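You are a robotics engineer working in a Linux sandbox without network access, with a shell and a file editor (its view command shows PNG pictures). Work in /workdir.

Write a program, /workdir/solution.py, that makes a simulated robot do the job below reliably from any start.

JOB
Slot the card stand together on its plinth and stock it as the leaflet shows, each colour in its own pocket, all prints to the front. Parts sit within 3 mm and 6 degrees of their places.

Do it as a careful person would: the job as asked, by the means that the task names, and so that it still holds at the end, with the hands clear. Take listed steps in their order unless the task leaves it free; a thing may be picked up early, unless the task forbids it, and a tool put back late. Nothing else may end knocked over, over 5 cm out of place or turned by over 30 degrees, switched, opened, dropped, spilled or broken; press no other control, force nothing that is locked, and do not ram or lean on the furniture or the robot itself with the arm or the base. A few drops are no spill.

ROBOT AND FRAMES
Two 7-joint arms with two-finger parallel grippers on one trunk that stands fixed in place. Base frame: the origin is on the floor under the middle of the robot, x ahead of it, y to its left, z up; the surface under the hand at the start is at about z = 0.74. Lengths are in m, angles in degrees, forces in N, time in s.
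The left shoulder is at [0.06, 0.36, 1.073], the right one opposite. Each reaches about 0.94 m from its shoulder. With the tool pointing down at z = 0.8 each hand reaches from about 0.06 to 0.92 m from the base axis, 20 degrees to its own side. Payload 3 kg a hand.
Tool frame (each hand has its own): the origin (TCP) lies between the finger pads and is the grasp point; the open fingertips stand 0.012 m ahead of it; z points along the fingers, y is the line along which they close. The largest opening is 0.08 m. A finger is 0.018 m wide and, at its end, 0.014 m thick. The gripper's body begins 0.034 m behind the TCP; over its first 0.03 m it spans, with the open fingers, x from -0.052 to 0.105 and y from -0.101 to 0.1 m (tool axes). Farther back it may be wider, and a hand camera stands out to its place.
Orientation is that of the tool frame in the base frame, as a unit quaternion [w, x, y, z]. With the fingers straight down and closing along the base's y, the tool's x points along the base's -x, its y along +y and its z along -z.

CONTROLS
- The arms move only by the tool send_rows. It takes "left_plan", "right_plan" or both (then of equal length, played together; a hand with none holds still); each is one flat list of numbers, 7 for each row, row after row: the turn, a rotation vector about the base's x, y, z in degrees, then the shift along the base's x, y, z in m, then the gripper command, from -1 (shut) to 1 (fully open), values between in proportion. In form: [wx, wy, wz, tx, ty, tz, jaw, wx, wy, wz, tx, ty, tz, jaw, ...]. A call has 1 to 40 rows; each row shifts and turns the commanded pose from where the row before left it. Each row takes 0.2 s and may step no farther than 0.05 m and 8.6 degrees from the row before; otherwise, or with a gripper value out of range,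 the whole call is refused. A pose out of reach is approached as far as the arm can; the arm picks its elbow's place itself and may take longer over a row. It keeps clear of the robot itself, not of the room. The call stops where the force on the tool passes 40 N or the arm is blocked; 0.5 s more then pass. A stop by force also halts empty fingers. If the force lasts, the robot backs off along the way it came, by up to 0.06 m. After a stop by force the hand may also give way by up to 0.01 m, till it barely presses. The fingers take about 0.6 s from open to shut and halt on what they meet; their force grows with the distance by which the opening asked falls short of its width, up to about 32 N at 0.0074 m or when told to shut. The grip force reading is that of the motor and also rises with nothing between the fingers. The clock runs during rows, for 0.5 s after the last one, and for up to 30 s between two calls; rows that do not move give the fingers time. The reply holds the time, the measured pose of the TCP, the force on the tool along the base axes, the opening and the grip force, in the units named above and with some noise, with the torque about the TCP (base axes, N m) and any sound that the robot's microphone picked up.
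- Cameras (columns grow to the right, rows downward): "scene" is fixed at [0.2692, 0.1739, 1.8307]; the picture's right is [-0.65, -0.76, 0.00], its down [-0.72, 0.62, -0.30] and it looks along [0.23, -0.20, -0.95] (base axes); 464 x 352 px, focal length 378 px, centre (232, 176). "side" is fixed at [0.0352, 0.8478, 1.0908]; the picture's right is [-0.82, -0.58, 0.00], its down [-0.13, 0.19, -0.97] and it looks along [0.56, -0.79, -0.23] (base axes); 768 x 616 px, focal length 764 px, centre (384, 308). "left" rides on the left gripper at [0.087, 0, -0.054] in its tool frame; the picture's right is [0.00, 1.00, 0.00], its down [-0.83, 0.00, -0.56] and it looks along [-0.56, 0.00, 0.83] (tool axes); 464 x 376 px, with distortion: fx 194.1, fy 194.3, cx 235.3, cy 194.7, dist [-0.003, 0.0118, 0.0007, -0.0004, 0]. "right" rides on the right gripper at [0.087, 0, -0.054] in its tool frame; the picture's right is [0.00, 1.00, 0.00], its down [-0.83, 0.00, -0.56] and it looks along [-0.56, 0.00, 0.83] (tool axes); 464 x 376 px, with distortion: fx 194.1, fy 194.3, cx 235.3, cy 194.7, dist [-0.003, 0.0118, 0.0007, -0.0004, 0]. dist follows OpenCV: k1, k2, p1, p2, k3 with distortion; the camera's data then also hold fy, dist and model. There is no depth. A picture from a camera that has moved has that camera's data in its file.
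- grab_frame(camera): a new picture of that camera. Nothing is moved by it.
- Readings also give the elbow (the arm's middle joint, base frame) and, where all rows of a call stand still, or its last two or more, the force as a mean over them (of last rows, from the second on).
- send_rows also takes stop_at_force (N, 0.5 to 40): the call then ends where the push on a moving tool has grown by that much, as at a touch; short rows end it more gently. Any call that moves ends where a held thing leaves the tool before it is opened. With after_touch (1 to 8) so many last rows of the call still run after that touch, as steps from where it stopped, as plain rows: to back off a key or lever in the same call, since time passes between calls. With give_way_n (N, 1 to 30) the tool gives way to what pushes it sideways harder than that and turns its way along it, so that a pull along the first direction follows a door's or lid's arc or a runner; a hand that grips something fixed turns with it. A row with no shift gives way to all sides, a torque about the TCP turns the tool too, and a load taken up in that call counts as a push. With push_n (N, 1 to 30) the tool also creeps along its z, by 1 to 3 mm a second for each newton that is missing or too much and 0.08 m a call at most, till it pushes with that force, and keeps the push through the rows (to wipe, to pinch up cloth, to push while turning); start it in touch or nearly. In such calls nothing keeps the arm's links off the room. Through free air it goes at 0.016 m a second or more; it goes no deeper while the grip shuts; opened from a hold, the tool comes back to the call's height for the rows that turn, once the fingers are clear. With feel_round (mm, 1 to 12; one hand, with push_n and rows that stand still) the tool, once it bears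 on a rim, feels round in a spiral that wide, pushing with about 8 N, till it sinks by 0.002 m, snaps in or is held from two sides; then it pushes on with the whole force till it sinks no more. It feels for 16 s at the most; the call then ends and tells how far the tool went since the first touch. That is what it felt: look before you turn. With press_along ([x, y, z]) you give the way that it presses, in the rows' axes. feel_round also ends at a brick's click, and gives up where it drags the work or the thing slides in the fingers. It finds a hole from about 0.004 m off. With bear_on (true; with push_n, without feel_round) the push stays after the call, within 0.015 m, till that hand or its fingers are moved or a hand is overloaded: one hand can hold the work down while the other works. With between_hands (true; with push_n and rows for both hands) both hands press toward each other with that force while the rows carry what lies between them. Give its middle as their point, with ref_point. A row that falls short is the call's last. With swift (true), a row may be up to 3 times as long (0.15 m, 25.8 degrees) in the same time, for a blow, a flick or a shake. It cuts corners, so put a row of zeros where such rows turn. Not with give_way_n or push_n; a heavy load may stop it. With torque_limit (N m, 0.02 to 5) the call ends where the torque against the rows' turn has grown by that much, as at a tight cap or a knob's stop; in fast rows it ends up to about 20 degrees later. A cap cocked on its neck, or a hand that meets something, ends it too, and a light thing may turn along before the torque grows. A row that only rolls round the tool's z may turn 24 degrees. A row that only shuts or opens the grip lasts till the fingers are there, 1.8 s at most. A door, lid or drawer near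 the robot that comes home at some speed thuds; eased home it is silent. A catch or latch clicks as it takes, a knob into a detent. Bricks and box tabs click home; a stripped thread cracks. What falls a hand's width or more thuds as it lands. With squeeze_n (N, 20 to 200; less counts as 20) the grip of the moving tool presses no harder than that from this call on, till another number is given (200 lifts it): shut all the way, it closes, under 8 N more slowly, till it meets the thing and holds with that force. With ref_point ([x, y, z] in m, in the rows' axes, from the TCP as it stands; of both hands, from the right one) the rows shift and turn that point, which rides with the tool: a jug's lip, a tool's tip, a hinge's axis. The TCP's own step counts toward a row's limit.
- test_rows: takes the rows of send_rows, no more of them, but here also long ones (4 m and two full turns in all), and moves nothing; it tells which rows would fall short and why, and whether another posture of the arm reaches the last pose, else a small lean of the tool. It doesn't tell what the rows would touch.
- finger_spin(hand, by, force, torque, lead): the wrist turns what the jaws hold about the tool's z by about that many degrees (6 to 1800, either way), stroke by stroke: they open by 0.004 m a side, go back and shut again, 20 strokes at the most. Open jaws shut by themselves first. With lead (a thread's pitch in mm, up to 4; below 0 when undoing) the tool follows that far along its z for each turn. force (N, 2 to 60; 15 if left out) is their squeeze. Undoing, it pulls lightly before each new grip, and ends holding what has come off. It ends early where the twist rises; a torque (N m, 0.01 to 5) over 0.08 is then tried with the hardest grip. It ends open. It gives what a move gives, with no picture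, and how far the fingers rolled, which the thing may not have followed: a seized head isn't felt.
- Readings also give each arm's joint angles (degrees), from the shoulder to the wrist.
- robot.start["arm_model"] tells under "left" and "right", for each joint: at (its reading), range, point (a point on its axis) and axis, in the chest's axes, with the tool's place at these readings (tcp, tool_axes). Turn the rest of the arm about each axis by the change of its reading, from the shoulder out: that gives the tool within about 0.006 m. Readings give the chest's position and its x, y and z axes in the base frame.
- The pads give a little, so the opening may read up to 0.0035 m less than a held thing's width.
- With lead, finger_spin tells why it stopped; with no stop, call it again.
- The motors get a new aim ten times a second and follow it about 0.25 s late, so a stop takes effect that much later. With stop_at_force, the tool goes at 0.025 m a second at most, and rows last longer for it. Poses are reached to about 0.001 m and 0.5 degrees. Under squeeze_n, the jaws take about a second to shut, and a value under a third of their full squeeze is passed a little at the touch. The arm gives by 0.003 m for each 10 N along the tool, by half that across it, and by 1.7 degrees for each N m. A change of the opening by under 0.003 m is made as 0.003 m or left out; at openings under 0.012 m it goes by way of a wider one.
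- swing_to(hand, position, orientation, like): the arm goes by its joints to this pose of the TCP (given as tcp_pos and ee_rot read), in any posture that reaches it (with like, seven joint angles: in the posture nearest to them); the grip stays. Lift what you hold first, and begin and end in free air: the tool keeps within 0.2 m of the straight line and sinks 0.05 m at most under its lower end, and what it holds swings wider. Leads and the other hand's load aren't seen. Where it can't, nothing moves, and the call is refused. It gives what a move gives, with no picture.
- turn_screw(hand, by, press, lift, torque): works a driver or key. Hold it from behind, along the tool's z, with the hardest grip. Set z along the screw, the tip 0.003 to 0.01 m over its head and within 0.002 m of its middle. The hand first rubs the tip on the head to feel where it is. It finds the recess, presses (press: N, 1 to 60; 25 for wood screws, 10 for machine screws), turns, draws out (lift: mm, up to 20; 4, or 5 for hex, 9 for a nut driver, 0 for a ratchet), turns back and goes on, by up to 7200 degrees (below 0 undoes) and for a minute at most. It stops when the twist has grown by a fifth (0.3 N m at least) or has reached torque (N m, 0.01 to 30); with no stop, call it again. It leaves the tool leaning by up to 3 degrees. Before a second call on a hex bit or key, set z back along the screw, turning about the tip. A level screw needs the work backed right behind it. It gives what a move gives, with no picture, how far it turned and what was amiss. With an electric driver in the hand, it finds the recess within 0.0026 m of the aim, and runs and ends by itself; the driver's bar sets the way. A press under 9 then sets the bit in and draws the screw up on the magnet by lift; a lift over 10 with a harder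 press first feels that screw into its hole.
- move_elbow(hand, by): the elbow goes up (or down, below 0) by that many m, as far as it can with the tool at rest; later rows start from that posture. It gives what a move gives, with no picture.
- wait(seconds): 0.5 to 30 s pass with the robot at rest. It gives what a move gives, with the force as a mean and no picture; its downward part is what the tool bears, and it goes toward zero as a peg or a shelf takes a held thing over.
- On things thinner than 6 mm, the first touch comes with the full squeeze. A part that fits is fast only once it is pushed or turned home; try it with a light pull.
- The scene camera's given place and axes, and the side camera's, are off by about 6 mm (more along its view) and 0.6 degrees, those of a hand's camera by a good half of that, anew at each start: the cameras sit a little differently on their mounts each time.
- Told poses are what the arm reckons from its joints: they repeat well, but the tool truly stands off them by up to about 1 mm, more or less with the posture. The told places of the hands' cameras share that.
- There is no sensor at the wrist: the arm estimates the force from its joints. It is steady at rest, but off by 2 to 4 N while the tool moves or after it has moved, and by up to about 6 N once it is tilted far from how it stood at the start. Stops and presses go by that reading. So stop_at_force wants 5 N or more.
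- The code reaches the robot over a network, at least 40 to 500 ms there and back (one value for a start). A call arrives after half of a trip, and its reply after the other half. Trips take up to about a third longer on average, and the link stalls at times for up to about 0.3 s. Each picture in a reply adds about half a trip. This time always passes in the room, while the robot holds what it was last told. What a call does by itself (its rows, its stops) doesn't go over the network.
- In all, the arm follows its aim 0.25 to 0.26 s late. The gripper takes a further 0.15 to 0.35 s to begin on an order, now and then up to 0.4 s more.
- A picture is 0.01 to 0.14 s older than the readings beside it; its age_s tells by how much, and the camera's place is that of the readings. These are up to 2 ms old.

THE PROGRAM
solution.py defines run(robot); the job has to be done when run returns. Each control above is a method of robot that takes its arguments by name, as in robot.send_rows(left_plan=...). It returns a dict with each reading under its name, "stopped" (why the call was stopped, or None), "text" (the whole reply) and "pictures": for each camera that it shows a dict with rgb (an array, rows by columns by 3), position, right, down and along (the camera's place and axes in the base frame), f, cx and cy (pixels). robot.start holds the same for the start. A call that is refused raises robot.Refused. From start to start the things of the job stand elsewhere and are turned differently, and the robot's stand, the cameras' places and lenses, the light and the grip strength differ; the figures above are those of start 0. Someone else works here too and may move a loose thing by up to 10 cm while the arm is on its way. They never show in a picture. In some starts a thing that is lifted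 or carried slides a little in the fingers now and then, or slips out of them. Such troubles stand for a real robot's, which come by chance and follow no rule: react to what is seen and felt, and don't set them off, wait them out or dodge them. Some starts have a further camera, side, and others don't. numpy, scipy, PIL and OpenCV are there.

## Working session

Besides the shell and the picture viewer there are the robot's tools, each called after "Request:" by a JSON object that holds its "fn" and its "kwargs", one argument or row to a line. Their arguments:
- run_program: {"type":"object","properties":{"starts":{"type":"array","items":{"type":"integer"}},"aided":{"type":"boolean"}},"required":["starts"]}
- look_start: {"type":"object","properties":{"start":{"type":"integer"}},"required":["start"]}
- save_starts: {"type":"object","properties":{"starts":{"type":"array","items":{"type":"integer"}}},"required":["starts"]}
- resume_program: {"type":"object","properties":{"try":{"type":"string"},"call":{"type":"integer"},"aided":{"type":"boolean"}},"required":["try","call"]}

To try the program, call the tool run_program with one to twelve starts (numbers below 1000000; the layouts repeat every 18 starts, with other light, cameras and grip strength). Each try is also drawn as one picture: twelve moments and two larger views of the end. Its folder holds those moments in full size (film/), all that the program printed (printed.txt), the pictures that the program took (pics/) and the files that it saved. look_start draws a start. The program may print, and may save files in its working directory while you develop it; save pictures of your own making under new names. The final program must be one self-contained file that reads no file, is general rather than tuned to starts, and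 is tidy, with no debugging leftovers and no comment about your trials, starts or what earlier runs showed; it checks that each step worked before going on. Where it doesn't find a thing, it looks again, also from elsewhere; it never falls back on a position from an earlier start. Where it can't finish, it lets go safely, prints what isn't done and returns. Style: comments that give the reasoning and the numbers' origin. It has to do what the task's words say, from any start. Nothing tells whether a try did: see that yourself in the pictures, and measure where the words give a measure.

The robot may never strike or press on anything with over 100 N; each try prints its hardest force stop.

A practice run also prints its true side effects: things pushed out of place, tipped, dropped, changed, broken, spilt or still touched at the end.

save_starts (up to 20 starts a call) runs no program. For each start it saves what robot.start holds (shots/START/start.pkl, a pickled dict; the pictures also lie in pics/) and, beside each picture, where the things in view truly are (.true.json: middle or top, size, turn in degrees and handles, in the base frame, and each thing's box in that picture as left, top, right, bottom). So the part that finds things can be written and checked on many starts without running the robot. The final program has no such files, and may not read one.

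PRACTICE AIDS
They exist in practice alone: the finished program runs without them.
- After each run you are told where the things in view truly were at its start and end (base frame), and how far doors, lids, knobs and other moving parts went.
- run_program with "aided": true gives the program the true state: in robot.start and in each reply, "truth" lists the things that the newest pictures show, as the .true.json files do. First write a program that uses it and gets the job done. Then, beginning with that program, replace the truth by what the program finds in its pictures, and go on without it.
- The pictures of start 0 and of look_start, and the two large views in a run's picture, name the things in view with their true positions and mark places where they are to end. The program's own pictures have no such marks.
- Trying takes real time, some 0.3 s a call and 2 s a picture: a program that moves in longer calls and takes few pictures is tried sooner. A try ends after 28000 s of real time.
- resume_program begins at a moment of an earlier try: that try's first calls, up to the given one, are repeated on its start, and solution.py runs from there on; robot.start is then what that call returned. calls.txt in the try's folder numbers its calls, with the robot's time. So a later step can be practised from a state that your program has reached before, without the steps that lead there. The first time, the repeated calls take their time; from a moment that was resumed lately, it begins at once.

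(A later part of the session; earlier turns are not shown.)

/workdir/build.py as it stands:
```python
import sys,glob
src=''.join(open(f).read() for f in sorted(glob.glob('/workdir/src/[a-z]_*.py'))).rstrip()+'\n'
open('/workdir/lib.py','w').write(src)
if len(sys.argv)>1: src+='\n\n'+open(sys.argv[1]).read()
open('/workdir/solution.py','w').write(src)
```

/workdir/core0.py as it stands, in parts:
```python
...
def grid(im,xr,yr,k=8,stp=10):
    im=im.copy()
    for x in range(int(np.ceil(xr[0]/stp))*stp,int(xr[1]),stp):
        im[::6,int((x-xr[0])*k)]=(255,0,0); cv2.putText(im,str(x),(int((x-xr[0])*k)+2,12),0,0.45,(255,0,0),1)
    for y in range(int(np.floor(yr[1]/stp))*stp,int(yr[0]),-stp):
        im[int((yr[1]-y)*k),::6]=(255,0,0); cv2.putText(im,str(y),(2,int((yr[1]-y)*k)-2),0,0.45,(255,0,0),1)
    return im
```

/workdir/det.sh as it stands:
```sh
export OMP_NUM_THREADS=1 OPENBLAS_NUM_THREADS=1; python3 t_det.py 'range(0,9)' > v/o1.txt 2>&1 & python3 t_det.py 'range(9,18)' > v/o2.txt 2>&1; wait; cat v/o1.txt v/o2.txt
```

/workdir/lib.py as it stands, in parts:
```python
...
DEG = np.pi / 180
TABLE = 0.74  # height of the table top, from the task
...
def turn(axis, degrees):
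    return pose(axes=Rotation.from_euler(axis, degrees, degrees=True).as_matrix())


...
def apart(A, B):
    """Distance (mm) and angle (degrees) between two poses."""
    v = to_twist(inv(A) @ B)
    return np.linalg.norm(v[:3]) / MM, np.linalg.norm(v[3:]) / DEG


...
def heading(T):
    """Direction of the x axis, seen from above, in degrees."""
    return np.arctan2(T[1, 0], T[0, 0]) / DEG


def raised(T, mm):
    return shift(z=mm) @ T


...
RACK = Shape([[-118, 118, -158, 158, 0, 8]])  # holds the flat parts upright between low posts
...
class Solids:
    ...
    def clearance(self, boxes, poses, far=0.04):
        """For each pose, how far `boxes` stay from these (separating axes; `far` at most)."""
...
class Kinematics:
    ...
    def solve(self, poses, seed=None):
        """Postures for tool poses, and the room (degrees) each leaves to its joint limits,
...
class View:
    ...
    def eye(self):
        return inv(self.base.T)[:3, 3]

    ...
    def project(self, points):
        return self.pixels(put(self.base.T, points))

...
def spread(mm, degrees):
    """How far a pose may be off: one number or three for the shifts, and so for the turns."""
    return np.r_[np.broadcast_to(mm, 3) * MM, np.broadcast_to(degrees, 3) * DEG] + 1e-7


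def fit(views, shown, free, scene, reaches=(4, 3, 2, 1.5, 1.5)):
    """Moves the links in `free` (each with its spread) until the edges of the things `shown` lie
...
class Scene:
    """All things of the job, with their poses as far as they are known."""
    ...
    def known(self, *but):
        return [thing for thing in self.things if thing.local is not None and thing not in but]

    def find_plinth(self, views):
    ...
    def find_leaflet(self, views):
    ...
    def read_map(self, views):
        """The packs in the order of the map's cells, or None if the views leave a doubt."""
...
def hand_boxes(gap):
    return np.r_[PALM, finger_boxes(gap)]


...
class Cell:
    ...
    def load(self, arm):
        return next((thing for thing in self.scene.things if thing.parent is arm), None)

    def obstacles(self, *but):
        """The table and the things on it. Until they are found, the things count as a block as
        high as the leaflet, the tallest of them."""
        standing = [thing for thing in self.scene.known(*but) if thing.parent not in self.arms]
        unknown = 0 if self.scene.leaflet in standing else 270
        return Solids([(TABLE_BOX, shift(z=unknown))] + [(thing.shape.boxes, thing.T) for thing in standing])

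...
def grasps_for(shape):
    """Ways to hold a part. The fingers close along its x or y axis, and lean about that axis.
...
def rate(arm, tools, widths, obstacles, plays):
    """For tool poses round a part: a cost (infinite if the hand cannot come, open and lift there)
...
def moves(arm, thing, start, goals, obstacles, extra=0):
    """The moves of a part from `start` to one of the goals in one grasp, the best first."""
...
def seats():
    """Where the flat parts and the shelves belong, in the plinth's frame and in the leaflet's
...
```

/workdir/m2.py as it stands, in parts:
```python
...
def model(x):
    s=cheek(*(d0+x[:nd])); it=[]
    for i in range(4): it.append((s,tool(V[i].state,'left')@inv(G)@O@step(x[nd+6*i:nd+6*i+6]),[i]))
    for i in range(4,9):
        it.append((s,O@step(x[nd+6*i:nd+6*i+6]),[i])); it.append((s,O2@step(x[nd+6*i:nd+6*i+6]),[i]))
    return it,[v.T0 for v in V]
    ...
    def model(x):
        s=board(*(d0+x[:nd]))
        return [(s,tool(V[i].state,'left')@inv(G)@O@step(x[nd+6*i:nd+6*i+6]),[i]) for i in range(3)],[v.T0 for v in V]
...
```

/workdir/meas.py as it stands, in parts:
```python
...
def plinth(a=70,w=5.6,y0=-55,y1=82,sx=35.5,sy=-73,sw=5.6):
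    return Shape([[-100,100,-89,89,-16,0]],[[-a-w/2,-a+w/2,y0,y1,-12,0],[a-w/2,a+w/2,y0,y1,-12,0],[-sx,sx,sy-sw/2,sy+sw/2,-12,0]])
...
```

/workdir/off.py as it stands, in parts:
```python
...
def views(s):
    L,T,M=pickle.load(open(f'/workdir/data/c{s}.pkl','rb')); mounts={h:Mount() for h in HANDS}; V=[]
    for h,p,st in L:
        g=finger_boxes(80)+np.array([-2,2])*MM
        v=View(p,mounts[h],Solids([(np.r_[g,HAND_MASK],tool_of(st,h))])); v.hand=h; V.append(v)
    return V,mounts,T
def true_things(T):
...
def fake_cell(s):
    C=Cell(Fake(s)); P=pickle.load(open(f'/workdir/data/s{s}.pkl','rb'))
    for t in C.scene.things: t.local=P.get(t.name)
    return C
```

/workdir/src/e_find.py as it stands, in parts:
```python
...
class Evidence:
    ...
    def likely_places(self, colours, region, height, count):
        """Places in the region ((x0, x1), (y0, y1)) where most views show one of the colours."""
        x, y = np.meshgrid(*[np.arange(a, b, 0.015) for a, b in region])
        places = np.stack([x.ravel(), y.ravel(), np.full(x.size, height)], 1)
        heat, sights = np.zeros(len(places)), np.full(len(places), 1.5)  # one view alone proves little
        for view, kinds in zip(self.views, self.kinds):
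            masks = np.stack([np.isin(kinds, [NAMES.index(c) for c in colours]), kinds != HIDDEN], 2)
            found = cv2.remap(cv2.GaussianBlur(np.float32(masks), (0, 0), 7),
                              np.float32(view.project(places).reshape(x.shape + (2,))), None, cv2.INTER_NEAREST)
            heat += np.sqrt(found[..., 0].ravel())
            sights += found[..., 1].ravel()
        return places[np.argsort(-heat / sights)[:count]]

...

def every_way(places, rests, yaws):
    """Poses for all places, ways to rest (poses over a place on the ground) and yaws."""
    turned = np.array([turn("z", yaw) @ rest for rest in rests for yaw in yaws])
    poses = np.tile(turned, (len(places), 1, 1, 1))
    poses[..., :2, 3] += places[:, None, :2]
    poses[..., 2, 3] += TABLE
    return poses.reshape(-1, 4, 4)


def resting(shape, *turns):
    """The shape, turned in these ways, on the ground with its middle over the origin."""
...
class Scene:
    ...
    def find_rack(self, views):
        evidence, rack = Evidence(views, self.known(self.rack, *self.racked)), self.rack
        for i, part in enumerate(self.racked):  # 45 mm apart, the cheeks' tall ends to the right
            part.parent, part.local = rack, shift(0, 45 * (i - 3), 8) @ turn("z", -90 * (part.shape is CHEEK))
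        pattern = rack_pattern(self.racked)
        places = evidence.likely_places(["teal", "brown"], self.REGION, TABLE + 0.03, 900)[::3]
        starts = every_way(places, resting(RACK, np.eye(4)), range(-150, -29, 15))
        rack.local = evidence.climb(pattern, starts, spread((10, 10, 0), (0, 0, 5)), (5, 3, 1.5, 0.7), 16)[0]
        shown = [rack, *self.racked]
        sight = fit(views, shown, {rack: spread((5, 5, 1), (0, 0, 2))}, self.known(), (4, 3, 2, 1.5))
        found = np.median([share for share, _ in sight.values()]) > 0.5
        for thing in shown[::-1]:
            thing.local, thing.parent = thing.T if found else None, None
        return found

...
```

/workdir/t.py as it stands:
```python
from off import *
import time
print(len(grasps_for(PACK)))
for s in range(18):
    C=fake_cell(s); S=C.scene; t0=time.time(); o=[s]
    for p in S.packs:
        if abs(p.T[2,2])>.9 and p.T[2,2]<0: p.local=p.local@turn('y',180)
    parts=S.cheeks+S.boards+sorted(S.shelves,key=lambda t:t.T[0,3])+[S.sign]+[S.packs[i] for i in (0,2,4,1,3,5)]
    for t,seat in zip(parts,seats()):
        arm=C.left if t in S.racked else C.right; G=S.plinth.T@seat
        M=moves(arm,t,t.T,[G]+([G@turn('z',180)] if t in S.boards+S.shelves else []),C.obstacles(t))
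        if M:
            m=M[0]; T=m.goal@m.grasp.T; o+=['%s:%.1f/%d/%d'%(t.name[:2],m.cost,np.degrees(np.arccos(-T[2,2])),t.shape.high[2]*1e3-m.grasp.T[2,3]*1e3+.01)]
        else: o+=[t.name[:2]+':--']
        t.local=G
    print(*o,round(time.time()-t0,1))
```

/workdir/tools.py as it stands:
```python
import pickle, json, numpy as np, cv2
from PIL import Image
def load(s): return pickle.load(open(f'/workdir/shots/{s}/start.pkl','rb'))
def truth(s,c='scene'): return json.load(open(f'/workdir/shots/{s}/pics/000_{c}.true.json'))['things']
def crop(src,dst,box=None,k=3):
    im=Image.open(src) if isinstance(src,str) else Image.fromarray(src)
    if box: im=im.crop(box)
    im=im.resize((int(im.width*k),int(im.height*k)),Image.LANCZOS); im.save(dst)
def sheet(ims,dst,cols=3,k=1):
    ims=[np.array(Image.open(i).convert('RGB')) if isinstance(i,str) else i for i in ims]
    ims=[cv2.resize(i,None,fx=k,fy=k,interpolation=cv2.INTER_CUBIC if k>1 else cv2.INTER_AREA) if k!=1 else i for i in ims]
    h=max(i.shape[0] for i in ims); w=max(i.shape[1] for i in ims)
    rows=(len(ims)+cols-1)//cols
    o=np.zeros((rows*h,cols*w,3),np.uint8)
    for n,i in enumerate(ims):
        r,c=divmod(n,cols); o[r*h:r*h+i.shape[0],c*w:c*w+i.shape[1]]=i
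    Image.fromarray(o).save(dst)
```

View /workdir/v/a.png

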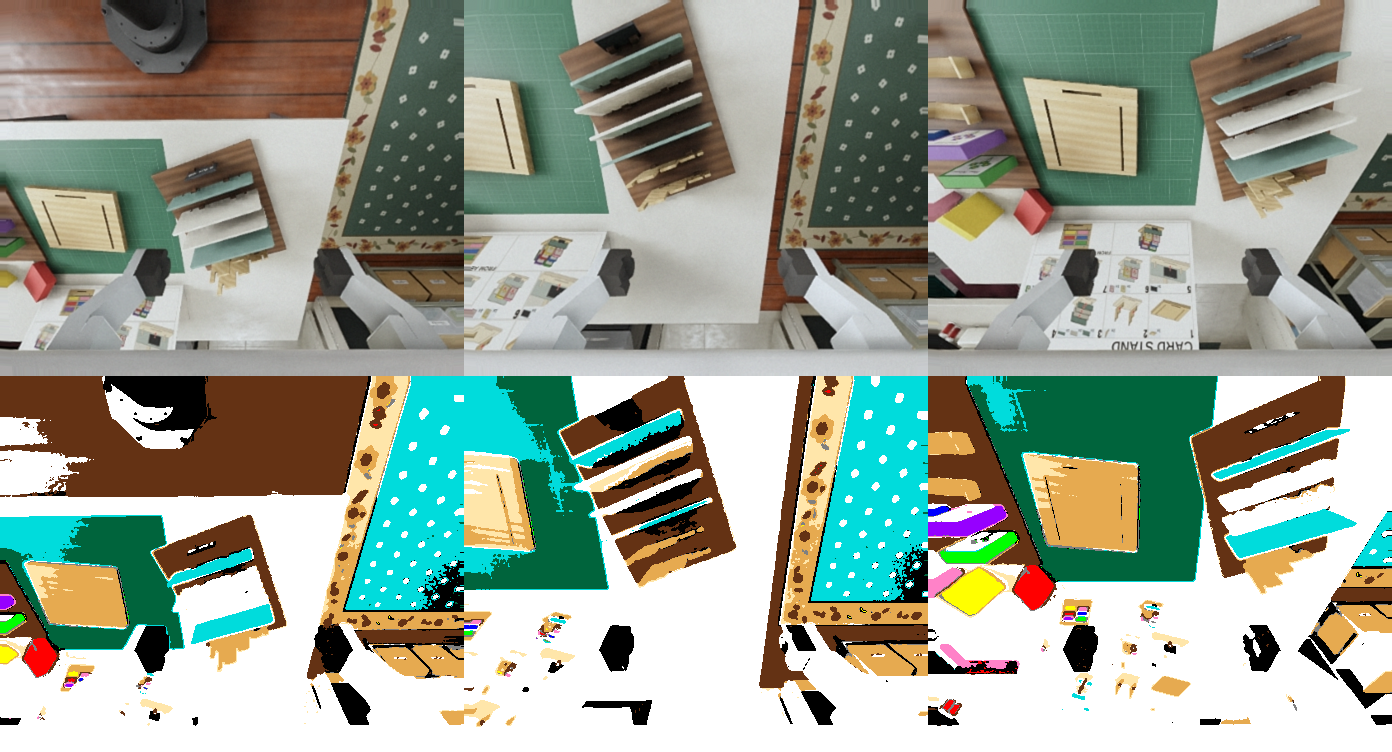

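```bash
cd /workdir && python - <<'E'
import re
p='src/e_find.py'; s=open(p).read()
s=s.replace('''        places = evidence.likely_places(["teal", "brown"], self.REGION, TABLE + 0.03, 900)[::3]
        starts = every_way(places, resting(RACK, np.eye(4)), range(-150, -29, 15))
''','''        # Floor and carpet share its colours, so every place is tried.
        starts = every_way(grid(self.REGION, 0.025).reshape(-1, 2), resting(RACK, np.eye(4)), range(-150, -29, 15))
''')
s=s.replace('''        x, y = np.meshgrid(*[np.arange(a, b, 0.015) for a, b in region])
        places = np.stack([x.ravel(), y.ravel(), np.full(x.size, height)], 1)
''','''        lattice = np.insert(grid(region, 0.015), 2, height, axis=2)
        places = lattice.reshape(-1, 3)
''')
s=s.replace('np.float32(view.project(places).reshape(x.shape + (2,))), None','np.float32(view.project(lattice)), None')
s=s.replace('''def every_way(''','''def grid(region, pitch):
    return np.stack(np.meshgrid(*[np.arange(a, b, pitch) for a, b in region]), -1)


def every_way(''')
open(p,'w').write(s)
E
python build.py; sed -i 's/^    o=\[s\]$/    print(*o); o=[s]/' t_det.py; time bash det.sh
```

```text
0 P [3.9, 0.1] L ([0.74, -0.02], -94) pybrgp R [1.0, 0.0] 1.6
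    0 pi re ye gr bl pu sh sh sh**9 4/19** [ 0.49 -0.31] 6.7
1 P [5.1, 0.5] L ([0.74, -0.05], -88) pybrgp R [1.7, 0.6] 1.6
    1 pi re ye gr bl pu sh sh sh [ 0.49 -0.36] 7.4
2 P [5.4, 0.0] L ([0.86, -0.02], -88) pybrgp R [1.3, 0.5] 1.4
    2 pi re ye gr bl pu sh sh sh [ 0.59 -0.31] 6.4
3 P [3.9, 0.7] L ([0.69, -0.05], -90) pybrgp R [0.6, 0.4] 1.5
    3 pi re ye gr bl pu sh sh sh**2 5/0** [ 0.44 -0.31] 6.7
4 P [7.8, 180.0] L ([0.71, 0.01], -91) pybrgp R [1.2, 0.3] 1.3
    4 pi re ye gr bl pu sh sh sh [ 0.45 -0.32] 6.1
5 P [5.5, 0.6] L ([0.7, 0.06], -91) pybrgp R [0.8, 0.1] 1.5
    5 pi re ye gr bl pu sh sh sh**1 5/0** [ 0.44 -0.26] 6.7
6 P [6.1, 0.8] L ([0.79, 0.03], -92) pybrgp R [1.5, 0.6] 1.4
    6 pi re ye gr bl pu sh sh sh [ 0.54 -0.26] 6.3
7 P [8.7, 0.4] L ([0.7, -0.01], -90) pybrgp R [0.8, 0.3] 1.6
    7 pi re ye gr bl pu sh sh sh [ 0.44 -0.31] 6.8
8 P [2.5, 0.1] L ([0.7, 0.13], -89) pybrgp R [1.3, 0.5] 1.3
    8 pi re ye gr bl pu sh sh sh**3 4/0** [ 0.44 -0.26] 6.2
9 P [4.5, 0.1] L ([0.76, 0.01], -84) pybrgp R [0.8, 0.2] 1.7
    9 pi re ye gr bl pu sh sh sh**7 2/0** [ 0.49 -0.26] 6.9
10 P [7.3, 179.7] L ([0.74, 0.12], -90) pybrgp R [0.5, 0.4] 1.5
    10 pi re ye gr bl pu sh sh sh [ 0.49 -0.21] 6.3
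11 P [3.7, 0.2] L ([0.76, 0.06], -84) pybrgp R [0.7, 0.3] 1.3
    11 pi re ye gr bl pu sh sh sh [ 0.49 -0.21] 6.2
12 P [10.3, 0.3] L ([0.81, -0.0], -84) pybrgp R [1.0, 0.2] 1.5
    12 pi re ye gr bl pu sh sh sh [ 0.54 -0.31] 6.7
13 P [2.9, 0.3] L ([0.73, 0.05], -88) pybrgp R [1.0, 0.4] 1.5
    13 pi re ye gr bl pu sh sh sh [ 0.49 -0.21] 6.6
14 P [10.0, 0.3] L ([0.83, 0.06], -92) pybrgp R [2.8, 0.6] 1.4
    14 pi re ye gr bl pu sh sh sh [ 0.59 -0.21] 6.3
15 P [4.6, 0.1] L ([0.75, 0.04], -90) pybrgp R [1.1, 0.4] 1.4
    15 pi re ye gr bl pu sh sh sh [ 0.49 -0.31] 6.3
16 P [5.6, 0.3] L ([0.72, 0.0], -85) pybrgp R [1.9, 0.2] 1.4
    16 pi re ye gr bl pu sh sh sh [ 0.44 -0.31] 6.2
17 P [5.8, 0.1] L ([0.7, -0.02], -88) pybrgp R [1.8, 0.1] 1.4
    17 pi re ye gr bl pu sh sh sh [ 0.44 -0.31] 6.3
real	1m8.625s
user	2m10.709s
sys	0m3.472s
```

```bash
cd /workdir && export OMP_NUM_THREADS=1 OPENBLAS_NUM_THREADS=1; time python t.py
```

```text
1084
0 ch:0.9/0/23 ch:0.6/0/23 bo:2.2/0/0 bo:1.0/0/11 bo:1.0/0/11 bo:0.7/0/11 sh:3.8/31/12 sh:1.6/0/12 sh:2.2/11/7 pr:3.2/34/10 pi:2.5/0/0 ye:3.2/0/0 bl:1.5/0/6 re:1.4/0/6 gr:1.8/0/0 pu:1.5/0/6 3.6
1 ch:0.9/0/23 ch:0.6/0/23 bo:2.0/0/0 bo:0.9/0/11 bo:1.0/0/11 bo:0.7/0/11 sh:2.6/12/7 sh:1.6/0/12 sh:2.3/12/7 pr:-- pi:-- ye:3.3/0/0 bl:1.5/0/6 re:2.0/0/6 gr:1.9/0/0 pu:1.5/0/6 3.1
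2 ch:0.9/0/23 ch:0.6/0/23 bo:1.8/0/0 bo:0.9/0/11 bo:0.9/0/11 bo:0.7/0/11 sh:1.6/11/12 sh:1.1/0/12 sh:1.8/11/7 pr:2.4/24/10 pi:2.3/0/0 ye:2.8/0/0 bl:1.4/0/6 re:-- gr:1.8/0/0 pu:1.4/0/6 3.2
3 ch:0.9/0/23 ch:0.6/0/23 bo:3.6/0/0 bo:1.3/0/11 bo:1.1/0/11 bo:0.8/0/11 sh:3.4/21/2 sh:2.0/11/12 sh:3.4/11/7 pr:-- pi:2.4/0/0 ye:-- bl:1.6/0/6 re:1.5/0/6 gr:1.9/0/0 pu:1.6/0/6 3.2
4 ch:0.9/0/23 ch:0.6/0/23 bo:-- bo:1.3/0/11 bo:1.1/0/11 bo:0.8/0/11 sh:3.9/22/12 sh:2.0/12/12 sh:2.2/0/12 pr:-- pi:-- ye:-- bl:1.6/0/6 re:-- gr:1.6/15/6 pu:-- 1.8
5 ch:0.9/0/23 ch:0.6/0/23 bo:-- bo:1.5/0/11 bo:1.2/0/11 bo:0.8/0/11 sh:3.2/21/2 sh:1.9/11/12 sh:2.5/11/7 pr:-- pi:-- ye:-- bl:2.5/30/0 re:1.5/0/6 gr:1.5/0/6 pu:1.6/0/6 3.1
6 ch:0.8/0/23 ch:0.6/0/23 bo:1.9/0/0 bo:0.9/0/11 bo:0.9/0/11 bo:0.6/0/11 sh:1.9/0/2 sh:1.2/0/12 sh:1.9/11/7 pr:2.6/34/10 pi:2.3/0/0 ye:2.3/0/0 bl:1.5/0/6 re:1.5/0/6 gr:1.8/0/0 pu:1.4/0/6 3.6
7 ch:0.9/0/23 ch:0.6/0/23 bo:-- bo:1.5/0/11 bo:1.2/0/11 bo:0.8/0/11 sh:3.7/22/7 sh:2.1/12/12 sh:3.4/12/12 pr:-- pi:2.5/0/0 ye:2.4/0/0 bl:1.6/0/6 re:2.0/0/6 gr:1.9/0/0 pu:1.6/0/6 3.7
8 ch:0.9/0/23 ch:0.7/0/23 bo:-- bo:1.4/0/11 bo:1.1/0/11 bo:0.8/0/11 sh:3.3/22/12 sh:1.9/12/12 sh:3.0/12/2 pr:-- pi:2.4/0/0 ye:-- bl:1.6/0/6 re:1.7/0/6 gr:1.8/0/0 pu:1.6/0/6 3.1
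9 ch:0.9/0/23 ch:0.6/0/23 bo:2.5/0/0 bo:1.1/0/11 bo:1.1/0/11 bo:0.7/0/11 sh:2.6/12/7 sh:1.4/0/12 sh:2.1/12/7 pr:-- pi:2.4/0/0 ye:2.3/0/0 bl:1.5/0/6 re:1.6/0/6 gr:1.9/0/0 pu:1.5/0/6 3.9
10 ch:0.9/0/23 ch:0.6/0/23 bo:2.1/0/0 bo:1.0/0/11 bo:1.0/0/11 bo:0.7/0/11 sh:4.1/31/12 sh:1.3/0/12 sh:1.9/11/7 pr:2.5/24/10 pi:2.4/0/0 ye:2.8/0/0 bl:1.5/0/6 re:-- gr:1.6/0/6 pu:1.5/0/6 3.2
11 ch:0.9/0/23 ch:0.6/0/23 bo:2.3/0/0 bo:1.1/0/11 bo:1.0/0/11 bo:0.7/0/11 sh:2.1/11/7 sh:1.3/0/12 sh:1.6/11/12 pr:2.6/24/10 pi:-- ye:2.4/0/0 bl:7.1/44/10 re:1.4/0/6 gr:2.2/0/0 pu:1.6/14/6 2.8
12 ch:0.8/0/23 ch:0.6/0/23 bo:1.9/0/0 bo:0.9/0/11 bo:0.9/0/11 bo:0.6/0/11 sh:2.0/12/7 sh:1.2/0/12 sh:1.9/12/7 pr:-- pi:2.3/0/0 ye:2.4/0/0 bl:1.5/0/6 re:1.4/0/6 gr:-- pu:1.4/0/6 3.3
13 ch:0.8/0/23 ch:0.6/0/23 bo:2.1/0/0 bo:1.0/0/11 bo:1.0/0/11 bo:0.7/0/11 sh:2.8/21/12 sh:1.3/0/12 sh:2.0/11/7 pr:3.3/34/10 pi:7.0/59/25 ye:-- bl:1.5/0/6 re:1.9/14/6 gr:1.8/0/0 pu:1.5/0/6 2.9
14 ch:0.8/0/23 ch:0.6/0/23 bo:1.8/0/0 bo:0.9/0/11 bo:0.9/0/11 bo:0.6/0/11 sh:1.6/0/2 sh:1.1/0/12 sh:1.8/12/7 pr:2.8/25/10 pi:2.5/0/0 ye:2.3/0/0 bl:1.5/0/6 re:1.5/0/6 gr:2.0/14/6 pu:1.5/0/6 3.6
15 ch:0.8/0/23 ch:0.6/0/23 bo:2.1/0/0 bo:1.0/0/11 bo:1.0/0/11 bo:0.7/0/11 sh:2.5/11/7 sh:1.6/11/12 sh:2.2/11/7 pr:-- pi:2.5/0/0 ye:2.4/0/0 bl:1.5/0/6 re:-- gr:1.8/0/6 pu:1.5/0/6 3.3
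16 ch:0.9/0/23 ch:0.6/0/23 bo:-- bo:1.4/0/11 bo:1.2/0/11 bo:0.8/0/11 sh:4.8/31/2 sh:2.2/11/12 sh:3.4/11/12 pr:-- pi:2.4/0/0 ye:2.5/0/0 bl:1.6/0/6 re:1.7/0/6 gr:1.5/0/6 pu:1.6/0/6 3.5
17 ch:0.9/0/23 ch:0.6/0/23 bo:-- bo:1.4/0/11 bo:1.2/0/11 bo:0.8/0/11 sh:3.6/22/7 sh:2.0/12/12 sh:3.7/12/12 pr:-- pi:7.2/60/25 ye:2.7/0/0 bl:1.6/0/6 re:1.7/0/6 gr:1.9/0/0 pu:1.6/0/6 3.1
real	0m58.370s
user	0m56.771s
sys	0m1.082s
```

```bash
cd /workdir && cat > t2.py <<'E'
from off import *
C=fake_cell(4); S=C.scene; a=C.left
print(a.model.low/DEG,a.model.high/DEG)
print(a.model.points)
for t,seat in ((S.boards[0],seats()[2]),(S.sign,seats()[9])):
  for nm,P in (('pick',t.T),('place',S.plinth.T@seat)):
    for g in grasps_for(t.shape)[:(2 if t is not S.sign else 18)]:
        T=P@g.T; q,r=a.model.solve([T,raised(T,60)])
        print(t.name,nm,T[:3,3],np.round(q[0]/DEG),np.round(r), np.round(T[:3,2],2), np.round(T[:3,0],2),C.obstacles(t).clearance(hand_boxes(g.width+6),T)*1e3)
E
python t2.py
```

```text
[-164.  -99. -164.    6. -164.  -33. -209.] [164.  99. 164. 174. 164. 179. 119.]
[[0.06 0.36 1.07]
 [0.06 0.36 1.07]
 [0.05 0.36 1.39]
 [0.13 0.34 1.39]
 [0.49 0.25 1.25]
 [0.49 0.25 1.25]
 [0.58 0.23 1.15]]
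board 1 pick [0.35 0.24 0.8 ] [ 22.   6.   0. 169.  -0.   5. -56.] [5. 3.] [-0.  0. -1.] [-0.2   0.98  0.  ] [-7.]
board 1 pick [0.35 0.24 0.8 ] [ 57.   8. -26. 168.  31.   6. 102.] [6. 3.] [-0.  0. -1.] [ 0.2  -0.98 -0.  ] [-7.]
board 1 place [ 0.43 -0.02  0.8 ] [ 45.  24.   0. 131.   0.  24. -43.] [43. 42.] [ 0. -0. -1.] [-0.04  1.   -0.  ] [36.4]
board 1 place [ 0.43 -0.02  0.8 ] [   7.   31.   35.  129.  -36.   30. -197.] [12.  3.] [ 0. -0. -1.] [ 0.04 -1.    0.  ] [36.4]
price sign pick [0.31 0.23 0.78] [ 27.   7.  -0. 174.  -0.  -2.  39.] [-1. -1.] [-0.  0. -1.] [-0.98 -0.2   0.  ] [10.]
price sign pick [0.31 0.23 0.78] [  27.    7.   -0.  174.   -0.   -2. -141.] [-1. -1.] [-0.  0. -1.] [ 0.98  0.2  -0.  ] [-13.]
price sign pick [0.31 0.23 0.78] [ -29.   13.   43.  164. -116.   16.  119.] [-1. -1.] [ 0.25  0.05 -0.97] [-0.95 -0.2  -0.26] [20.08]
price sign pick [0.31 0.23 0.78] [  23.   10.   -5.  161. -123.    8.  -28.] [13. -1.] [ 0.25  0.05 -0.97] [0.95 0.2  0.26] [11.49]
price sign pick [0.31 0.23 0.78] [ 29.   7.  -1. 166.  29.  21.  12.] [8. 5.] [-0.25 -0.05 -0.97] [-0.95 -0.2   0.26] [-1.48]
price sign pick [0.31 0.23 0.78] [  29.    7.   -1.  166.   29.   21. -168.] [8. 5.] [-0.25 -0.05 -0.97] [ 0.95  0.2  -0.26] [-12.34]
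price sign pick [0.31 0.23 0.78] [  -7.    8.   30.  165. -127.   22.  119.] [-1. -1.] [ 0.41  0.09 -0.91] [-0.89 -0.18 -0.42] [19.32]
price sign pick [0.31 0.23 0.78] [  28.    8.   -3.  164. -130.   19.  -14.] [10.  2.] [ 0.41  0.09 -0.91] [0.89 0.18 0.42] [19.32]
price sign pick [0.31 0.23 0.78] [ 24.   9.  -0. 161.  27.  33.  10.] [13. 11.] [-0.41 -0.09 -0.91] [-0.89 -0.18  0.42] [-7.83]
price sign pick [0.31 0.23 0.78] [  24.    9.   -0.  161.   27.   33. -170.] [13. 11.] [-0.41 -0.09 -0.91] [ 0.89  0.18 -0.42] [-18.52]
price sign pick [0.31 0.23 0.78] [  16.    7.   16.  168. -129.   33.  119.] [-1. -1.] [ 0.56  0.12 -0.82] [-0.8  -0.17 -0.57] [15.55]
price sign pick [0.31 0.23 0.78] [  36.    7.   -3.  168. -130.   31.   -7.] [6. 0.] [ 0.56  0.12 -0.82] [0.8  0.17 0.57] [19.01]
price sign pick [0.31 0.23 0.78] [ 20.  13.   0. 155.  25.  45.   9.] [19. 17.] [-0.56 -0.12 -0.82] [-0.8  -0.17  0.57] [-12.9]
price sign pick [0.31 0.23 0.78] [  20.   13.    0.  155.   25.   45. -171.] [19. 17.] [-0.56 -0.12 -0.82] [ 0.8   0.17 -0.57] [-31.22]
price sign pick [0.31 0.23 0.78] [  27.    8.   13.  170. -126.   45.  119.] [-1. -1.] [ 0.69  0.14 -0.71] [-0.69 -0.14 -0.71] [-3.2]
price sign pick [0.31 0.23 0.78] [  44.    9.   -3.  170. -126.   44.   -1.] [ 4. -1.] [ 0.69  0.14 -0.71] [0.69 0.14 0.71] [19.15]
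price sign pick [0.31 0.23 0.78] [ 16.  18.   1. 149.  24.  57.   8.] [25. 23.] [-0.69 -0.14 -0.71] [-0.69 -0.14  0.71] [-28.31]
price sign pick [0.31 0.23 0.78] [  16.   18.    1.  149.   24.   57. -172.] [25. 23.] [-0.69 -0.14 -0.71] [ 0.69  0.14 -0.71] [-26.03]
price sign place [ 0.4  -0.02  0.78] [ 48.  26.   0. 135.   0.  19.  50.] [39. 38.] [ 0. -0. -1.] [-1.   -0.04 -0.  ] [10.]
price sign place [ 0.4  -0.02  0.78] [  48.   26.    0.  135.    0.   19. -130.] [39. 38.] [ 0. -0. -1.] [1.   0.04 0.  ] [10.]
price sign place [ 0.4  -0.02  0.78] [ 57.  27. -11. 137. -42.  10.  91.] [28. 34.] [ 0.26  0.01 -0.97] [-0.97 -0.03 -0.26] [8.08]
price sign place [ 0.4  -0.02  0.78] [ 57.  27. -11. 137. -42.  10. -89.] [37. 34.] [ 0.26  0.01 -0.97] [0.97 0.03 0.26] [8.08]
price sign place [ 0.4  -0.02  0.78] [ 45.  28.   1. 127.  18.  36.  32.] [47. 46.] [-0.26 -0.01 -0.97] [-0.97 -0.03  0.26] [8.08]
price sign place [ 0.4  -0.02  0.78] [  45.   29.    1.  127.   18.   36. -148.] [47. 46.] [-0.26 -0.01 -0.97] [ 0.97  0.03 -0.26] [8.08]
price sign place [ 0.4  -0.02  0.78] [ 90.  34. -41. 140. -36.  -0.  96.] [23. 11.] [ 0.42  0.01 -0.91] [-0.91 -0.03 -0.42] [7.32]
price sign place [ 0.4  -0.02  0.78] [ 58.  27. -12. 134. -76.  14. -56.] [40. 36.] [ 0.42  0.01 -0.91] [0.91 0.03 0.42] [7.32]
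price sign place [ 0.4  -0.02  0.78] [ 42.  31.   1. 121.  23.  48.  27.] [53. 52.] [-0.42 -0.02 -0.91] [-0.91 -0.03  0.42] [7.32]
price sign place [ 0.4  -0.02  0.78] [  42.   31.    1.  121.   23.   48. -153.] [53. 52.] [-0.42 -0.02 -0.91] [ 0.91  0.03 -0.42] [7.32]
price sign place [ 0.4  -0.02  0.78] [110.  47. -53. 143. -15.  -7.  89.] [26. -1.] [ 0.57  0.02 -0.82] [-0.82 -0.03 -0.57] [7.01]
price sign place [ 0.4  -0.02  0.78] [ 59.  27.  -9. 133. -94.  23. -36.] [41. 36.] [ 0.57  0.02 -0.82] [0.82 0.03 0.57] [7.01]
price sign place [ 0.4  -0.02  0.78] [ 40.  35.   1. 114.  26.  60.  24.] [60. 58.] [-0.57 -0.02 -0.82] [-0.82 -0.03  0.57] [7.01]
price sign place [ 0.4  -0.02  0.78] [  40.   35.    1.  114.   26.   60. -156.] [53. 55.] [-0.57 -0.02 -0.82] [ 0.82  0.03 -0.57] [-5.21]
price sign place [ 0.4  -0.02  0.78] [  44.   28.   10.  134. -105.   41.  119.] [-1. -1.] [ 0.71  0.02 -0.71] [-0.71 -0.03 -0.71] [-8.51]
price sign place [ 0.4  -0.02  0.78] [  62.   28.   -8.  134. -103.   34.  -25.] [40. 36.] [ 0.71  0.02 -0.71] [0.71 0.03 0.71] [7.15]
price sign place [ 0.4  -0.02  0.78] [ 38.  40.   1. 107.  28.  72.  22.] [59. 65.] [-0.71 -0.03 -0.71] [-0.71 -0.02  0.71] [7.15]
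price sign place [ 0.4  -0.02  0.78] [  38.   40.    1.  107.   28.   72. -158.] [51. 53.] [-0.71 -0.03 -0.71] [ 0.71  0.02 -0.71] [-23.96]
```

```bash
cd /workdir && cat > t2.py <<'E'
from off import *
for s in (1,12):
  C=fake_cell(s); S=C.scene
  parts=S.cheeks+S.boards+sorted(S.shelves,key=lambda t:t.T[0,3])
  for t,seat in zip(parts,seats()): t.local=S.plinth.T@seat
  t,seat=S.sign,seats()[9]
  G=grasps_for(t.shape); H=np.array([g.T for g in G]); W=np.array([g.width for g in G])
  print(s,t.T[:3,3],heading(t.T),S.plinth.T[:3,3],heading(S.plinth.T))
  for a in C.arms:
    c1,_=rate(a,t.T@H,W,C.obstacles(t),(18,10,6)); c2,_=rate(a,S.plinth.T@seat@H,W,C.obstacles(t),(10,6))
    print(a.name); print(np.round(c1,1)); print(np.round(c2,1))
E
python t2.py
```

```text
1 [0.38 0.25 0.75] -96.55004005750926 [ 0.53 -0.07  0.75] -90.26528834004613
left
[1.4 1.4 inf inf 1.  1.  inf inf 0.9 0.9 inf inf 1.  1.2 inf inf 1.1 inf 1.4 1.4 inf inf 1.  1.  inf inf 0.9 0.9 inf inf 1.  1.  inf inf 1.1 inf 1.4 1.4 inf inf 1.  1.
 inf inf 0.9 0.9 inf inf 1.  1.  inf inf 1.1 inf]
[inf inf inf inf inf inf 1.3 inf inf inf 1.2 1.1 inf inf inf 1.3 inf inf inf inf inf inf inf inf 1.4 inf inf inf 1.1 1.1 inf inf inf 1.1 inf inf inf inf inf inf inf inf
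 1.2 inf inf inf 1.1 1.  inf inf inf 1.1 inf inf]
right
[0.7 0.7 0.8 0.7 0.7 0.7 1.  0.8 0.8 0.8 1.2 0.9 1.  1.2 inf 1.1 1.3 inf 0.7 0.7 0.8 0.7 0.7 0.7 1.  0.8 0.8 0.8 1.2 0.9 1.  1.  inf 1.1 1.3 inf 0.7 0.7 0.8 0.7 0.7 0.7
 1.  0.8 0.8 0.8 1.2 0.9 1.  1.  1.8 1.1 1.3 inf]
[inf inf inf inf inf inf 1.3 inf inf inf 1.5 1.5 inf inf inf 1.4 inf inf inf inf inf inf inf inf 1.3 inf inf inf 1.3 1.4 inf inf inf 1.2 inf inf inf inf inf inf inf inf
 1.2 inf inf inf 1.3 1.3 inf inf inf 1.2 inf inf]
12 [0.44 0.31 0.75] -100.22786259023079 [ 0.57 -0.02  0.76] -84.05493200793897
left
[1.  1.  2.  2.  0.9 0.9 inf inf 0.9 0.9 inf inf 1.  1.2 inf inf 1.1 inf 1.  1.  2.1 2.1 0.9 0.9 inf inf 0.9 0.9 inf inf 1.  1.1 inf inf 1.1 inf 1.  1.  inf inf 0.9 0.9
 inf inf 0.9 0.9 inf inf 1.  1.  inf inf 1.1 inf]
[inf inf inf inf inf inf 1.3 inf inf inf 1.2 1.1 inf inf inf 1.3 inf inf inf inf inf inf inf inf 1.3 inf inf inf 1.1 1.1 inf inf inf 1.1 inf inf inf inf inf inf inf inf
 1.2 inf inf inf 1.1 1.  inf inf inf 1.1 inf inf]
right
[0.7 0.7 0.8 0.8 0.9 0.9 0.9 0.8 inf inf 1.2 1.  inf inf inf 1.2 inf inf 0.7 0.7 0.8 0.8 0.9 0.9 0.9 0.8 inf inf 1.2 1.  inf inf inf 1.1 inf inf 0.7 0.7 0.8 0.8 0.9 0.9
 0.9 0.8 inf inf 1.2 1.  inf inf 1.9 1.1 inf inf]
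[inf inf inf inf inf inf 1.3 inf inf inf 1.4 1.4 inf inf inf 2.3 inf inf inf inf inf inf inf inf 1.3 inf inf inf 1.3 1.4 inf inf inf 2.1 inf inf inf inf inf inf inf inf
 1.2 inf inf inf 1.2 1.3 inf inf inf 2.  inf inf]
```

```bash
cd /workdir && cat > t.py <<'E'
from off import *
import time,sys
for s in eval(sys.argv[1]):
    C=fake_cell(s); S=C.scene; t0=time.time(); o=[s]
    for p in S.packs:
        if abs(p.T[2,2])>.9 and p.T[2,2]<0: p.local=p.local@turn('y',180)
    parts=S.cheeks+S.boards+sorted(S.shelves,key=lambda t:t.T[0,3])+[S.sign]+[S.packs[i] for i in (0,2,4,1,3,5)]
    for t,seat in zip(parts,seats()):
        G=S.plinth.T@seat
        M=sorted([m for arm in C.arms for m in moves(arm,t,t.T,[G]+([G@turn('z',180)] if t in S.boards+S.shelves else []),C.obstacles(t))[:1]],key=lambda m:m.cost)
        if M:
            m=M[0]; T=m.goal@m.grasp.T; o+=['%s:%s%.1f/%d/%d'%(t.name[:2],m.arm.name[0].upper(),m.cost,np.degrees(np.arccos(-T[2,2])),t.shape.high[2]*1e3-m.grasp.T[2,3]*1e3+.01)]
        else: o+=[t.name[:2]+':--']
        t.local=G
    print(*o,round(time.time()-t0,1))
E
cat > par.sh <<'E'
export OMP_NUM_THREADS=1 OPENBLAS_NUM_THREADS=1; python3 $1 'range(0,9)' > v/o1.txt 2>&1 & python3 $1 'range(9,18)' > v/o2.txt 2>&1; wait; cat v/o1.txt v/o2.txt
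E
bash par.sh t.py
```

```text
0 ch:L0.9/0/23 ch:L0.6/0/23 bo:R1.9/0/0 bo:L1.0/0/11 bo:L1.0/0/11 bo:L0.7/0/11 sh:L1.4/0/2 sh:L1.0/0/12 sh:L1.7/11/7 pr:R2.0/24/10 pi:R2.5/0/0 ye:R3.2/0/0 bl:R1.5/0/6 re:R1.4/0/6 gr:R1.8/0/0 pu:R1.5/0/6 6.1
1 ch:L0.9/0/23 ch:L0.6/0/23 bo:R1.8/0/0 bo:R0.8/0/11 bo:R0.9/0/11 bo:L0.7/0/11 sh:L1.4/12/12 sh:L1.5/12/12 sh:R2.3/12/7 pr:R2.2/25/10 pi:-- ye:R3.3/0/0 bl:R1.5/0/6 re:R2.0/0/6 gr:R1.9/0/0 pu:R1.5/0/6 5.5
2 ch:L0.9/0/23 ch:L0.6/0/23 bo:L1.8/0/0 bo:L0.9/0/11 bo:L0.9/0/11 bo:L0.7/0/11 sh:R1.6/11/12 sh:R1.1/0/12 sh:R1.8/11/7 pr:R2.0/24/10 pi:R2.3/0/0 ye:R2.8/0/0 bl:R1.4/0/6 re:-- gr:R1.8/0/0 pu:R1.4/0/6 5.2
3 ch:L0.9/0/23 ch:L0.6/0/23 bo:R1.8/0/0 bo:R0.9/0/11 bo:R0.9/0/11 bo:R0.7/0/11 sh:L1.4/11/12 sh:L1.0/0/12 sh:L1.7/11/7 pr:R2.2/24/10 pi:R2.4/0/0 ye:-- bl:R1.6/0/6 re:R1.5/0/6 gr:R1.9/0/0 pu:L1.4/0/6 5.5
4 ch:L0.9/0/23 ch:L0.6/0/23 bo:R1.8/0/0 bo:R0.8/0/11 bo:R0.9/0/11 bo:R0.7/0/11 sh:L1.4/12/12 sh:L1.0/0/12 sh:L1.8/12/7 pr:R2.2/25/10 pi:-- ye:-- bl:R1.6/0/6 re:-- gr:R1.6/15/6 pu:-- 3.4
5 ch:L0.9/0/23 ch:L0.6/0/23 bo:R1.9/0/0 bo:R1.0/0/11 bo:L1.2/0/11 bo:L0.8/0/11 sh:L1.4/11/12 sh:L1.0/0/12 sh:L1.7/11/7 pr:R2.2/24/10 pi:-- ye:-- bl:R2.5/30/0 re:R1.5/0/6 gr:R1.5/0/6 pu:L1.4/0/6 5.7
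6 ch:L0.8/0/23 ch:L0.6/0/23 bo:R1.8/0/0 bo:L0.9/0/11 bo:L0.9/0/11 bo:L0.6/0/11 sh:L1.3/11/12 sh:L1.0/0/12 sh:L1.8/11/7 pr:R2.0/24/10 pi:R2.3/0/0 ye:R2.3/0/0 bl:R1.5/0/6 re:R1.5/0/6 gr:R1.8/0/0 pu:R1.4/0/6 6.6
7 ch:L0.9/0/23 ch:L0.6/0/23 bo:R1.8/0/0 bo:R0.9/0/11 bo:R1.0/0/11 bo:L0.8/0/11 sh:L1.4/0/2 sh:L1.0/0/12 sh:L1.7/12/7 pr:R2.2/25/10 pi:R2.5/0/0 ye:R2.4/0/0 bl:R1.6/0/6 re:R2.0/0/6 gr:R1.9/0/0 pu:L1.4/0/6 7.0
8 ch:L0.9/0/23 ch:L0.7/0/23 bo:R2.0/0/0 bo:L1.4/0/11 bo:L1.1/0/11 bo:L0.8/0/11 sh:L1.5/0/2 sh:L1.0/0/12 sh:L2.1/12/2 pr:R2.2/25/10 pi:R2.4/0/0 ye:-- bl:R1.6/0/6 re:R1.7/0/6 gr:L1.8/0/0 pu:L1.4/0/6 5.9
9 ch:L0.9/0/23 ch:L0.6/0/23 bo:L2.5/0/0 bo:L1.1/0/11 bo:L1.1/0/11 bo:L0.7/0/11 sh:L1.4/0/2 sh:L1.0/0/12 sh:L1.8/12/7 pr:R4.1/35/2 pi:R2.4/0/0 ye:R2.3/0/0 bl:R1.5/0/6 re:R1.6/0/6 gr:R1.9/0/0 pu:L1.4/0/6 6.7
10 ch:L0.9/0/23 ch:L0.6/0/23 bo:L2.1/0/0 bo:L1.0/0/11 bo:L1.0/0/11 bo:L0.7/0/11 sh:L1.4/11/12 sh:L1.0/0/12 sh:L1.7/11/7 pr:L2.5/24/10 pi:R2.4/0/0 ye:L2.8/0/0 bl:R1.5/0/6 re:-- gr:L1.6/14/6 pu:L1.4/0/6 5.4
11 ch:L0.9/0/23 ch:L0.6/0/23 bo:L2.3/0/0 bo:L1.1/0/11 bo:L1.0/0/11 bo:L0.7/0/11 sh:L1.4/0/2 sh:L1.0/0/12 sh:L1.4/11/12 pr:L2.6/24/10 pi:-- ye:R2.4/0/0 bl:R7.1/44/10 re:R1.4/0/6 gr:R2.2/0/0 pu:R1.6/14/6 4.5
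12 ch:L0.8/0/23 ch:L0.6/0/23 bo:R1.9/0/0 bo:L0.9/0/11 bo:L0.9/0/11 bo:L0.6/0/11 sh:L1.3/12/12 sh:L1.1/0/12 sh:L1.8/12/7 pr:R2.2/25/10 pi:R2.3/0/0 ye:R2.4/0/0 bl:R1.5/0/6 re:R1.4/0/6 gr:-- pu:R1.4/0/6 5.4
13 ch:L0.8/0/23 ch:L0.6/0/23 bo:R1.8/0/0 bo:L1.0/0/11 bo:L1.0/0/11 bo:L0.7/0/11 sh:L1.4/11/12 sh:L1.0/0/12 sh:L1.7/11/7 pr:R2.1/24/10 pi:R7.0/59/25 ye:-- bl:R1.5/0/6 re:R1.9/14/6 gr:R1.8/0/0 pu:L1.4/0/6 5.1
14 ch:L0.8/0/23 ch:L0.6/0/23 bo:L1.8/0/0 bo:L0.9/0/11 bo:L0.9/0/11 bo:L0.6/0/11 sh:L1.4/12/12 sh:L1.0/0/12 sh:L1.8/12/7 pr:L2.8/25/10 pi:R2.5/0/0 ye:R2.3/0/0 bl:R1.5/0/6 re:R1.5/0/6 gr:L2.0/15/6 pu:L1.5/0/6 6.4
15 ch:L0.8/0/23 ch:L0.6/0/23 bo:R1.8/0/0 bo:R0.8/0/11 bo:R1.0/0/11 bo:L0.7/0/11 sh:L1.4/11/12 sh:L1.0/0/12 sh:L1.8/11/7 pr:R2.2/34/10 pi:R2.5/0/0 ye:R2.4/0/0 bl:R1.5/0/6 re:-- gr:R1.8/0/6 pu:L1.5/0/6 5.9
16 ch:L0.9/0/23 ch:L0.6/0/23 bo:R1.8/0/0 bo:R0.8/0/11 bo:R0.9/0/11 bo:R0.7/0/11 sh:L1.4/11/12 sh:L1.0/0/12 sh:L1.9/11/12 pr:R2.2/24/10 pi:R2.4/0/0 ye:R2.5/0/0 bl:R1.6/0/6 re:R1.7/0/6 gr:L1.5/0/6 pu:L1.4/0/6 6.6
17 ch:L0.9/0/23 ch:L0.6/0/23 bo:R1.8/0/0 bo:R0.9/0/11 bo:R0.9/0/11 bo:R0.7/0/11 sh:L1.4/0/2 sh:L1.0/0/12 sh:L1.8/12/7 pr:R2.2/25/10 pi:R7.2/60/25 ye:R2.7/0/0 bl:R1.6/0/6 re:R1.7/0/6 gr:R1.9/0/0 pu:L1.4/0/6 5.8
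```

```bash
cd /workdir && ls runs | tail -5; d=$(ls -d runs/009* | head -1); ls $d $d/pics | head -30; head -12 $d/calls.txt | cut -c1-200; cat dev.py | head -40; df -h . | tail -1
```

```text
009_start13
009_start14
009_start15
009_start16
009_start17
runs/009_start10:
calls.txt
film
film.png
log.pkl
pics
printed.txt
solution.py

runs/009_start10/pics:
000_left.json
000_left.png
000_right.json
000_right.png
000_scene.json
000_scene.png
000_side.json
000_side.png
006_right.json
006_right.png
009_right.json
009_right.png
011_right.json
011_right.png
014_right.json
014_right.png
016_right.json
016_right.png
019_right.json
019_right.png
1 1.3 s send_rows
2 2.8 s send_rows
3 5.1 s swing_to
4 7.8 s swing_to
5 8.1 s grab_frame
6 11.9 s swing_to
7 12.2 s grab_frame
8 14.8 s swing_to
9 15.2 s grab_frame
10 18.4 s swing_to
11 18.7 s grab_frame
12 21.0 s swing_to
from core0 import *
def quat(q): return Rot.from_quat([q[1],q[2],q[3],q[0]]).as_matrix()
DOWN=np.diag([-1.,1,-1])
np.set_printoptions(precision=2,suppress=True,linewidth=170)
class D:
    def __init__(s,robot):
        s.rb=robot; s.r=robot.start; s.j={'left':1.,'right':1.}; s.cmd={h:s.meas(h) for h in s.j}; s.log=[]
    def meas(s,h): return pose(s.r[h+'_tcp_pos'],quat(s.r[h+'_ee_rot']))
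    def rows(s,h,rw,tag='',**k):
        rw=np.array(rw,float).reshape(-1,6)
        s.r=r=s.rb.send_rows(**{h+'_plan':[float(x) for x in np.c_[rw,np.full(len(rw),s.j[h])].ravel()]},**k)
        for a in rw: s.cmd[h]=pose(s.cmd[h][:3,3]+a[3:],Rot.from_rotvec(a[:3],degrees=True).as_matrix()@s.cmd[h][:3,:3])
        if r['stopped']: s.cmd[h]=s.meas(h)
        s.say(h,tag); return r
    def err(s,h,T=None):
        T=s.meas(h) if T is None else T; C=s.cmd[h]
        return np.r_[(T[:3,3]-C[:3,3])*1000,Rot.from_matrix(T[:3,:3]@C[:3,:3].T).as_rotvec(degrees=True)]
    def say(s,h,tag):
        r=s.r; print(tag,r['time_s'],r[h+'_tcp_pos'],'err',s.err(h),'F',r[h+'_ft_force'],r['stopped'] or '')
    def go(s,h,p,R,v=0.04,hold=0,tag='go',**k):
        C=s.cmd[h]; d=np.array(p)-C[:3,3]; w=Rot.from_matrix(R@C[:3,:3].T).as_rotvec(degrees=True)
        n=int(max(np.linalg.norm(d)/v,np.linalg.norm(w)/8))+1
        return s.rows(h,[*(w/n),*(d/n)]*n+[0]*6*hold,tag,**k)
    def jaw(s,h,gap,**k):
        s.j[h]=max(-1,gap/0.04-1); return s.rows(h,[0]*6,'jaw',**k)
    def shot(s,c):
        r=s.rb.grab_frame(camera=c); r['state']={k:v for k,v in s.r.items() if k not in('truth','pictures')}; r.pop('truth',None); s.log.append(r); return View(c,r['pictures'][c])
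/dev/vda        252G  2.2G   79G   3% /
```

```bash
cd /workdir && cat > t2.py <<'E'
from off import *
import sys,time
for s in eval(sys.argv[1]):
    V,m,T=views(s); th=true_things(T); S=Scene(); o=[s]; t0=time.time()
    H=V[:5]+V[9:12]
    ok=S.find_plinth(H); o+=[ok]
    P=S.plinth
    fit(H,[P],{P:spread((10,10,.3),(.1,.1,3)),m['left']:spread(4,.5),m['right']:spread(4,.5)},S.known(),(6,4,3,2))
    o+=[np.round(apart(th[0].T,P.T),1)]
    ok=S.find_leaflet(H); ref=pickle.load(open(f'data/s{s}.pkl','rb'))['leaflet']
    o+=[ok and np.round(apart(ref,S.leaflet.T),1)]
    mp=ok and S.read_map(H); o+=[mp and ''.join(p.colour[0] for p in mp)]
    print(*o,round(time.time()-t0,1))
E
bash par.sh t2.py
```

```text
0 True [3.9 0.2] [3.  0.8] pybrgp 0.9
1 True [3.4 0.5] [0.2 0.9] None 0.8
2 True [1.8 0.3] [3.5 1.7] pybrgp 0.8
3 True [6.5 0.4] [0.5 0.4] pybrgp 0.8
4 True [2.2 0.1] [2.  1.6] pybrgp 0.9
5 True [3.6 0.5] [4.5 0.7] pybrgp 0.9
6 True [4.9 0.4] [2.9 0.1] pybrgp 0.9
7 True [2.3 0.4] [1.8 0.7] pybrgp 0.8
8 True [1.6 0.2] [3.8 0.6] pybrgp 0.8
9 True [2.1 0.2] [2.7 0.7] pybrgp 0.8
10 True [4.1 0.2] [2.8 1.7] pybrgp 0.8
11 True [  4.5 179.6] [4.4 2.3] pybrgp 0.8
12 True [6.5 0. ] [5.5 1.4] None 0.9
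13 True [2.9 0.4] [195.2   9.8] None 0.8
14 True [4.9 0.4] [3.  0.2] pybrgp 0.9
15 True [5.6 0.1] [3.2 0. ] pybrgp 0.9
16 True [1.8 0.4] [5.8 1.7] pybrgp 0.8
17 True [4.1 0.2] [2.9 1.4] pybrgp 0.8
```

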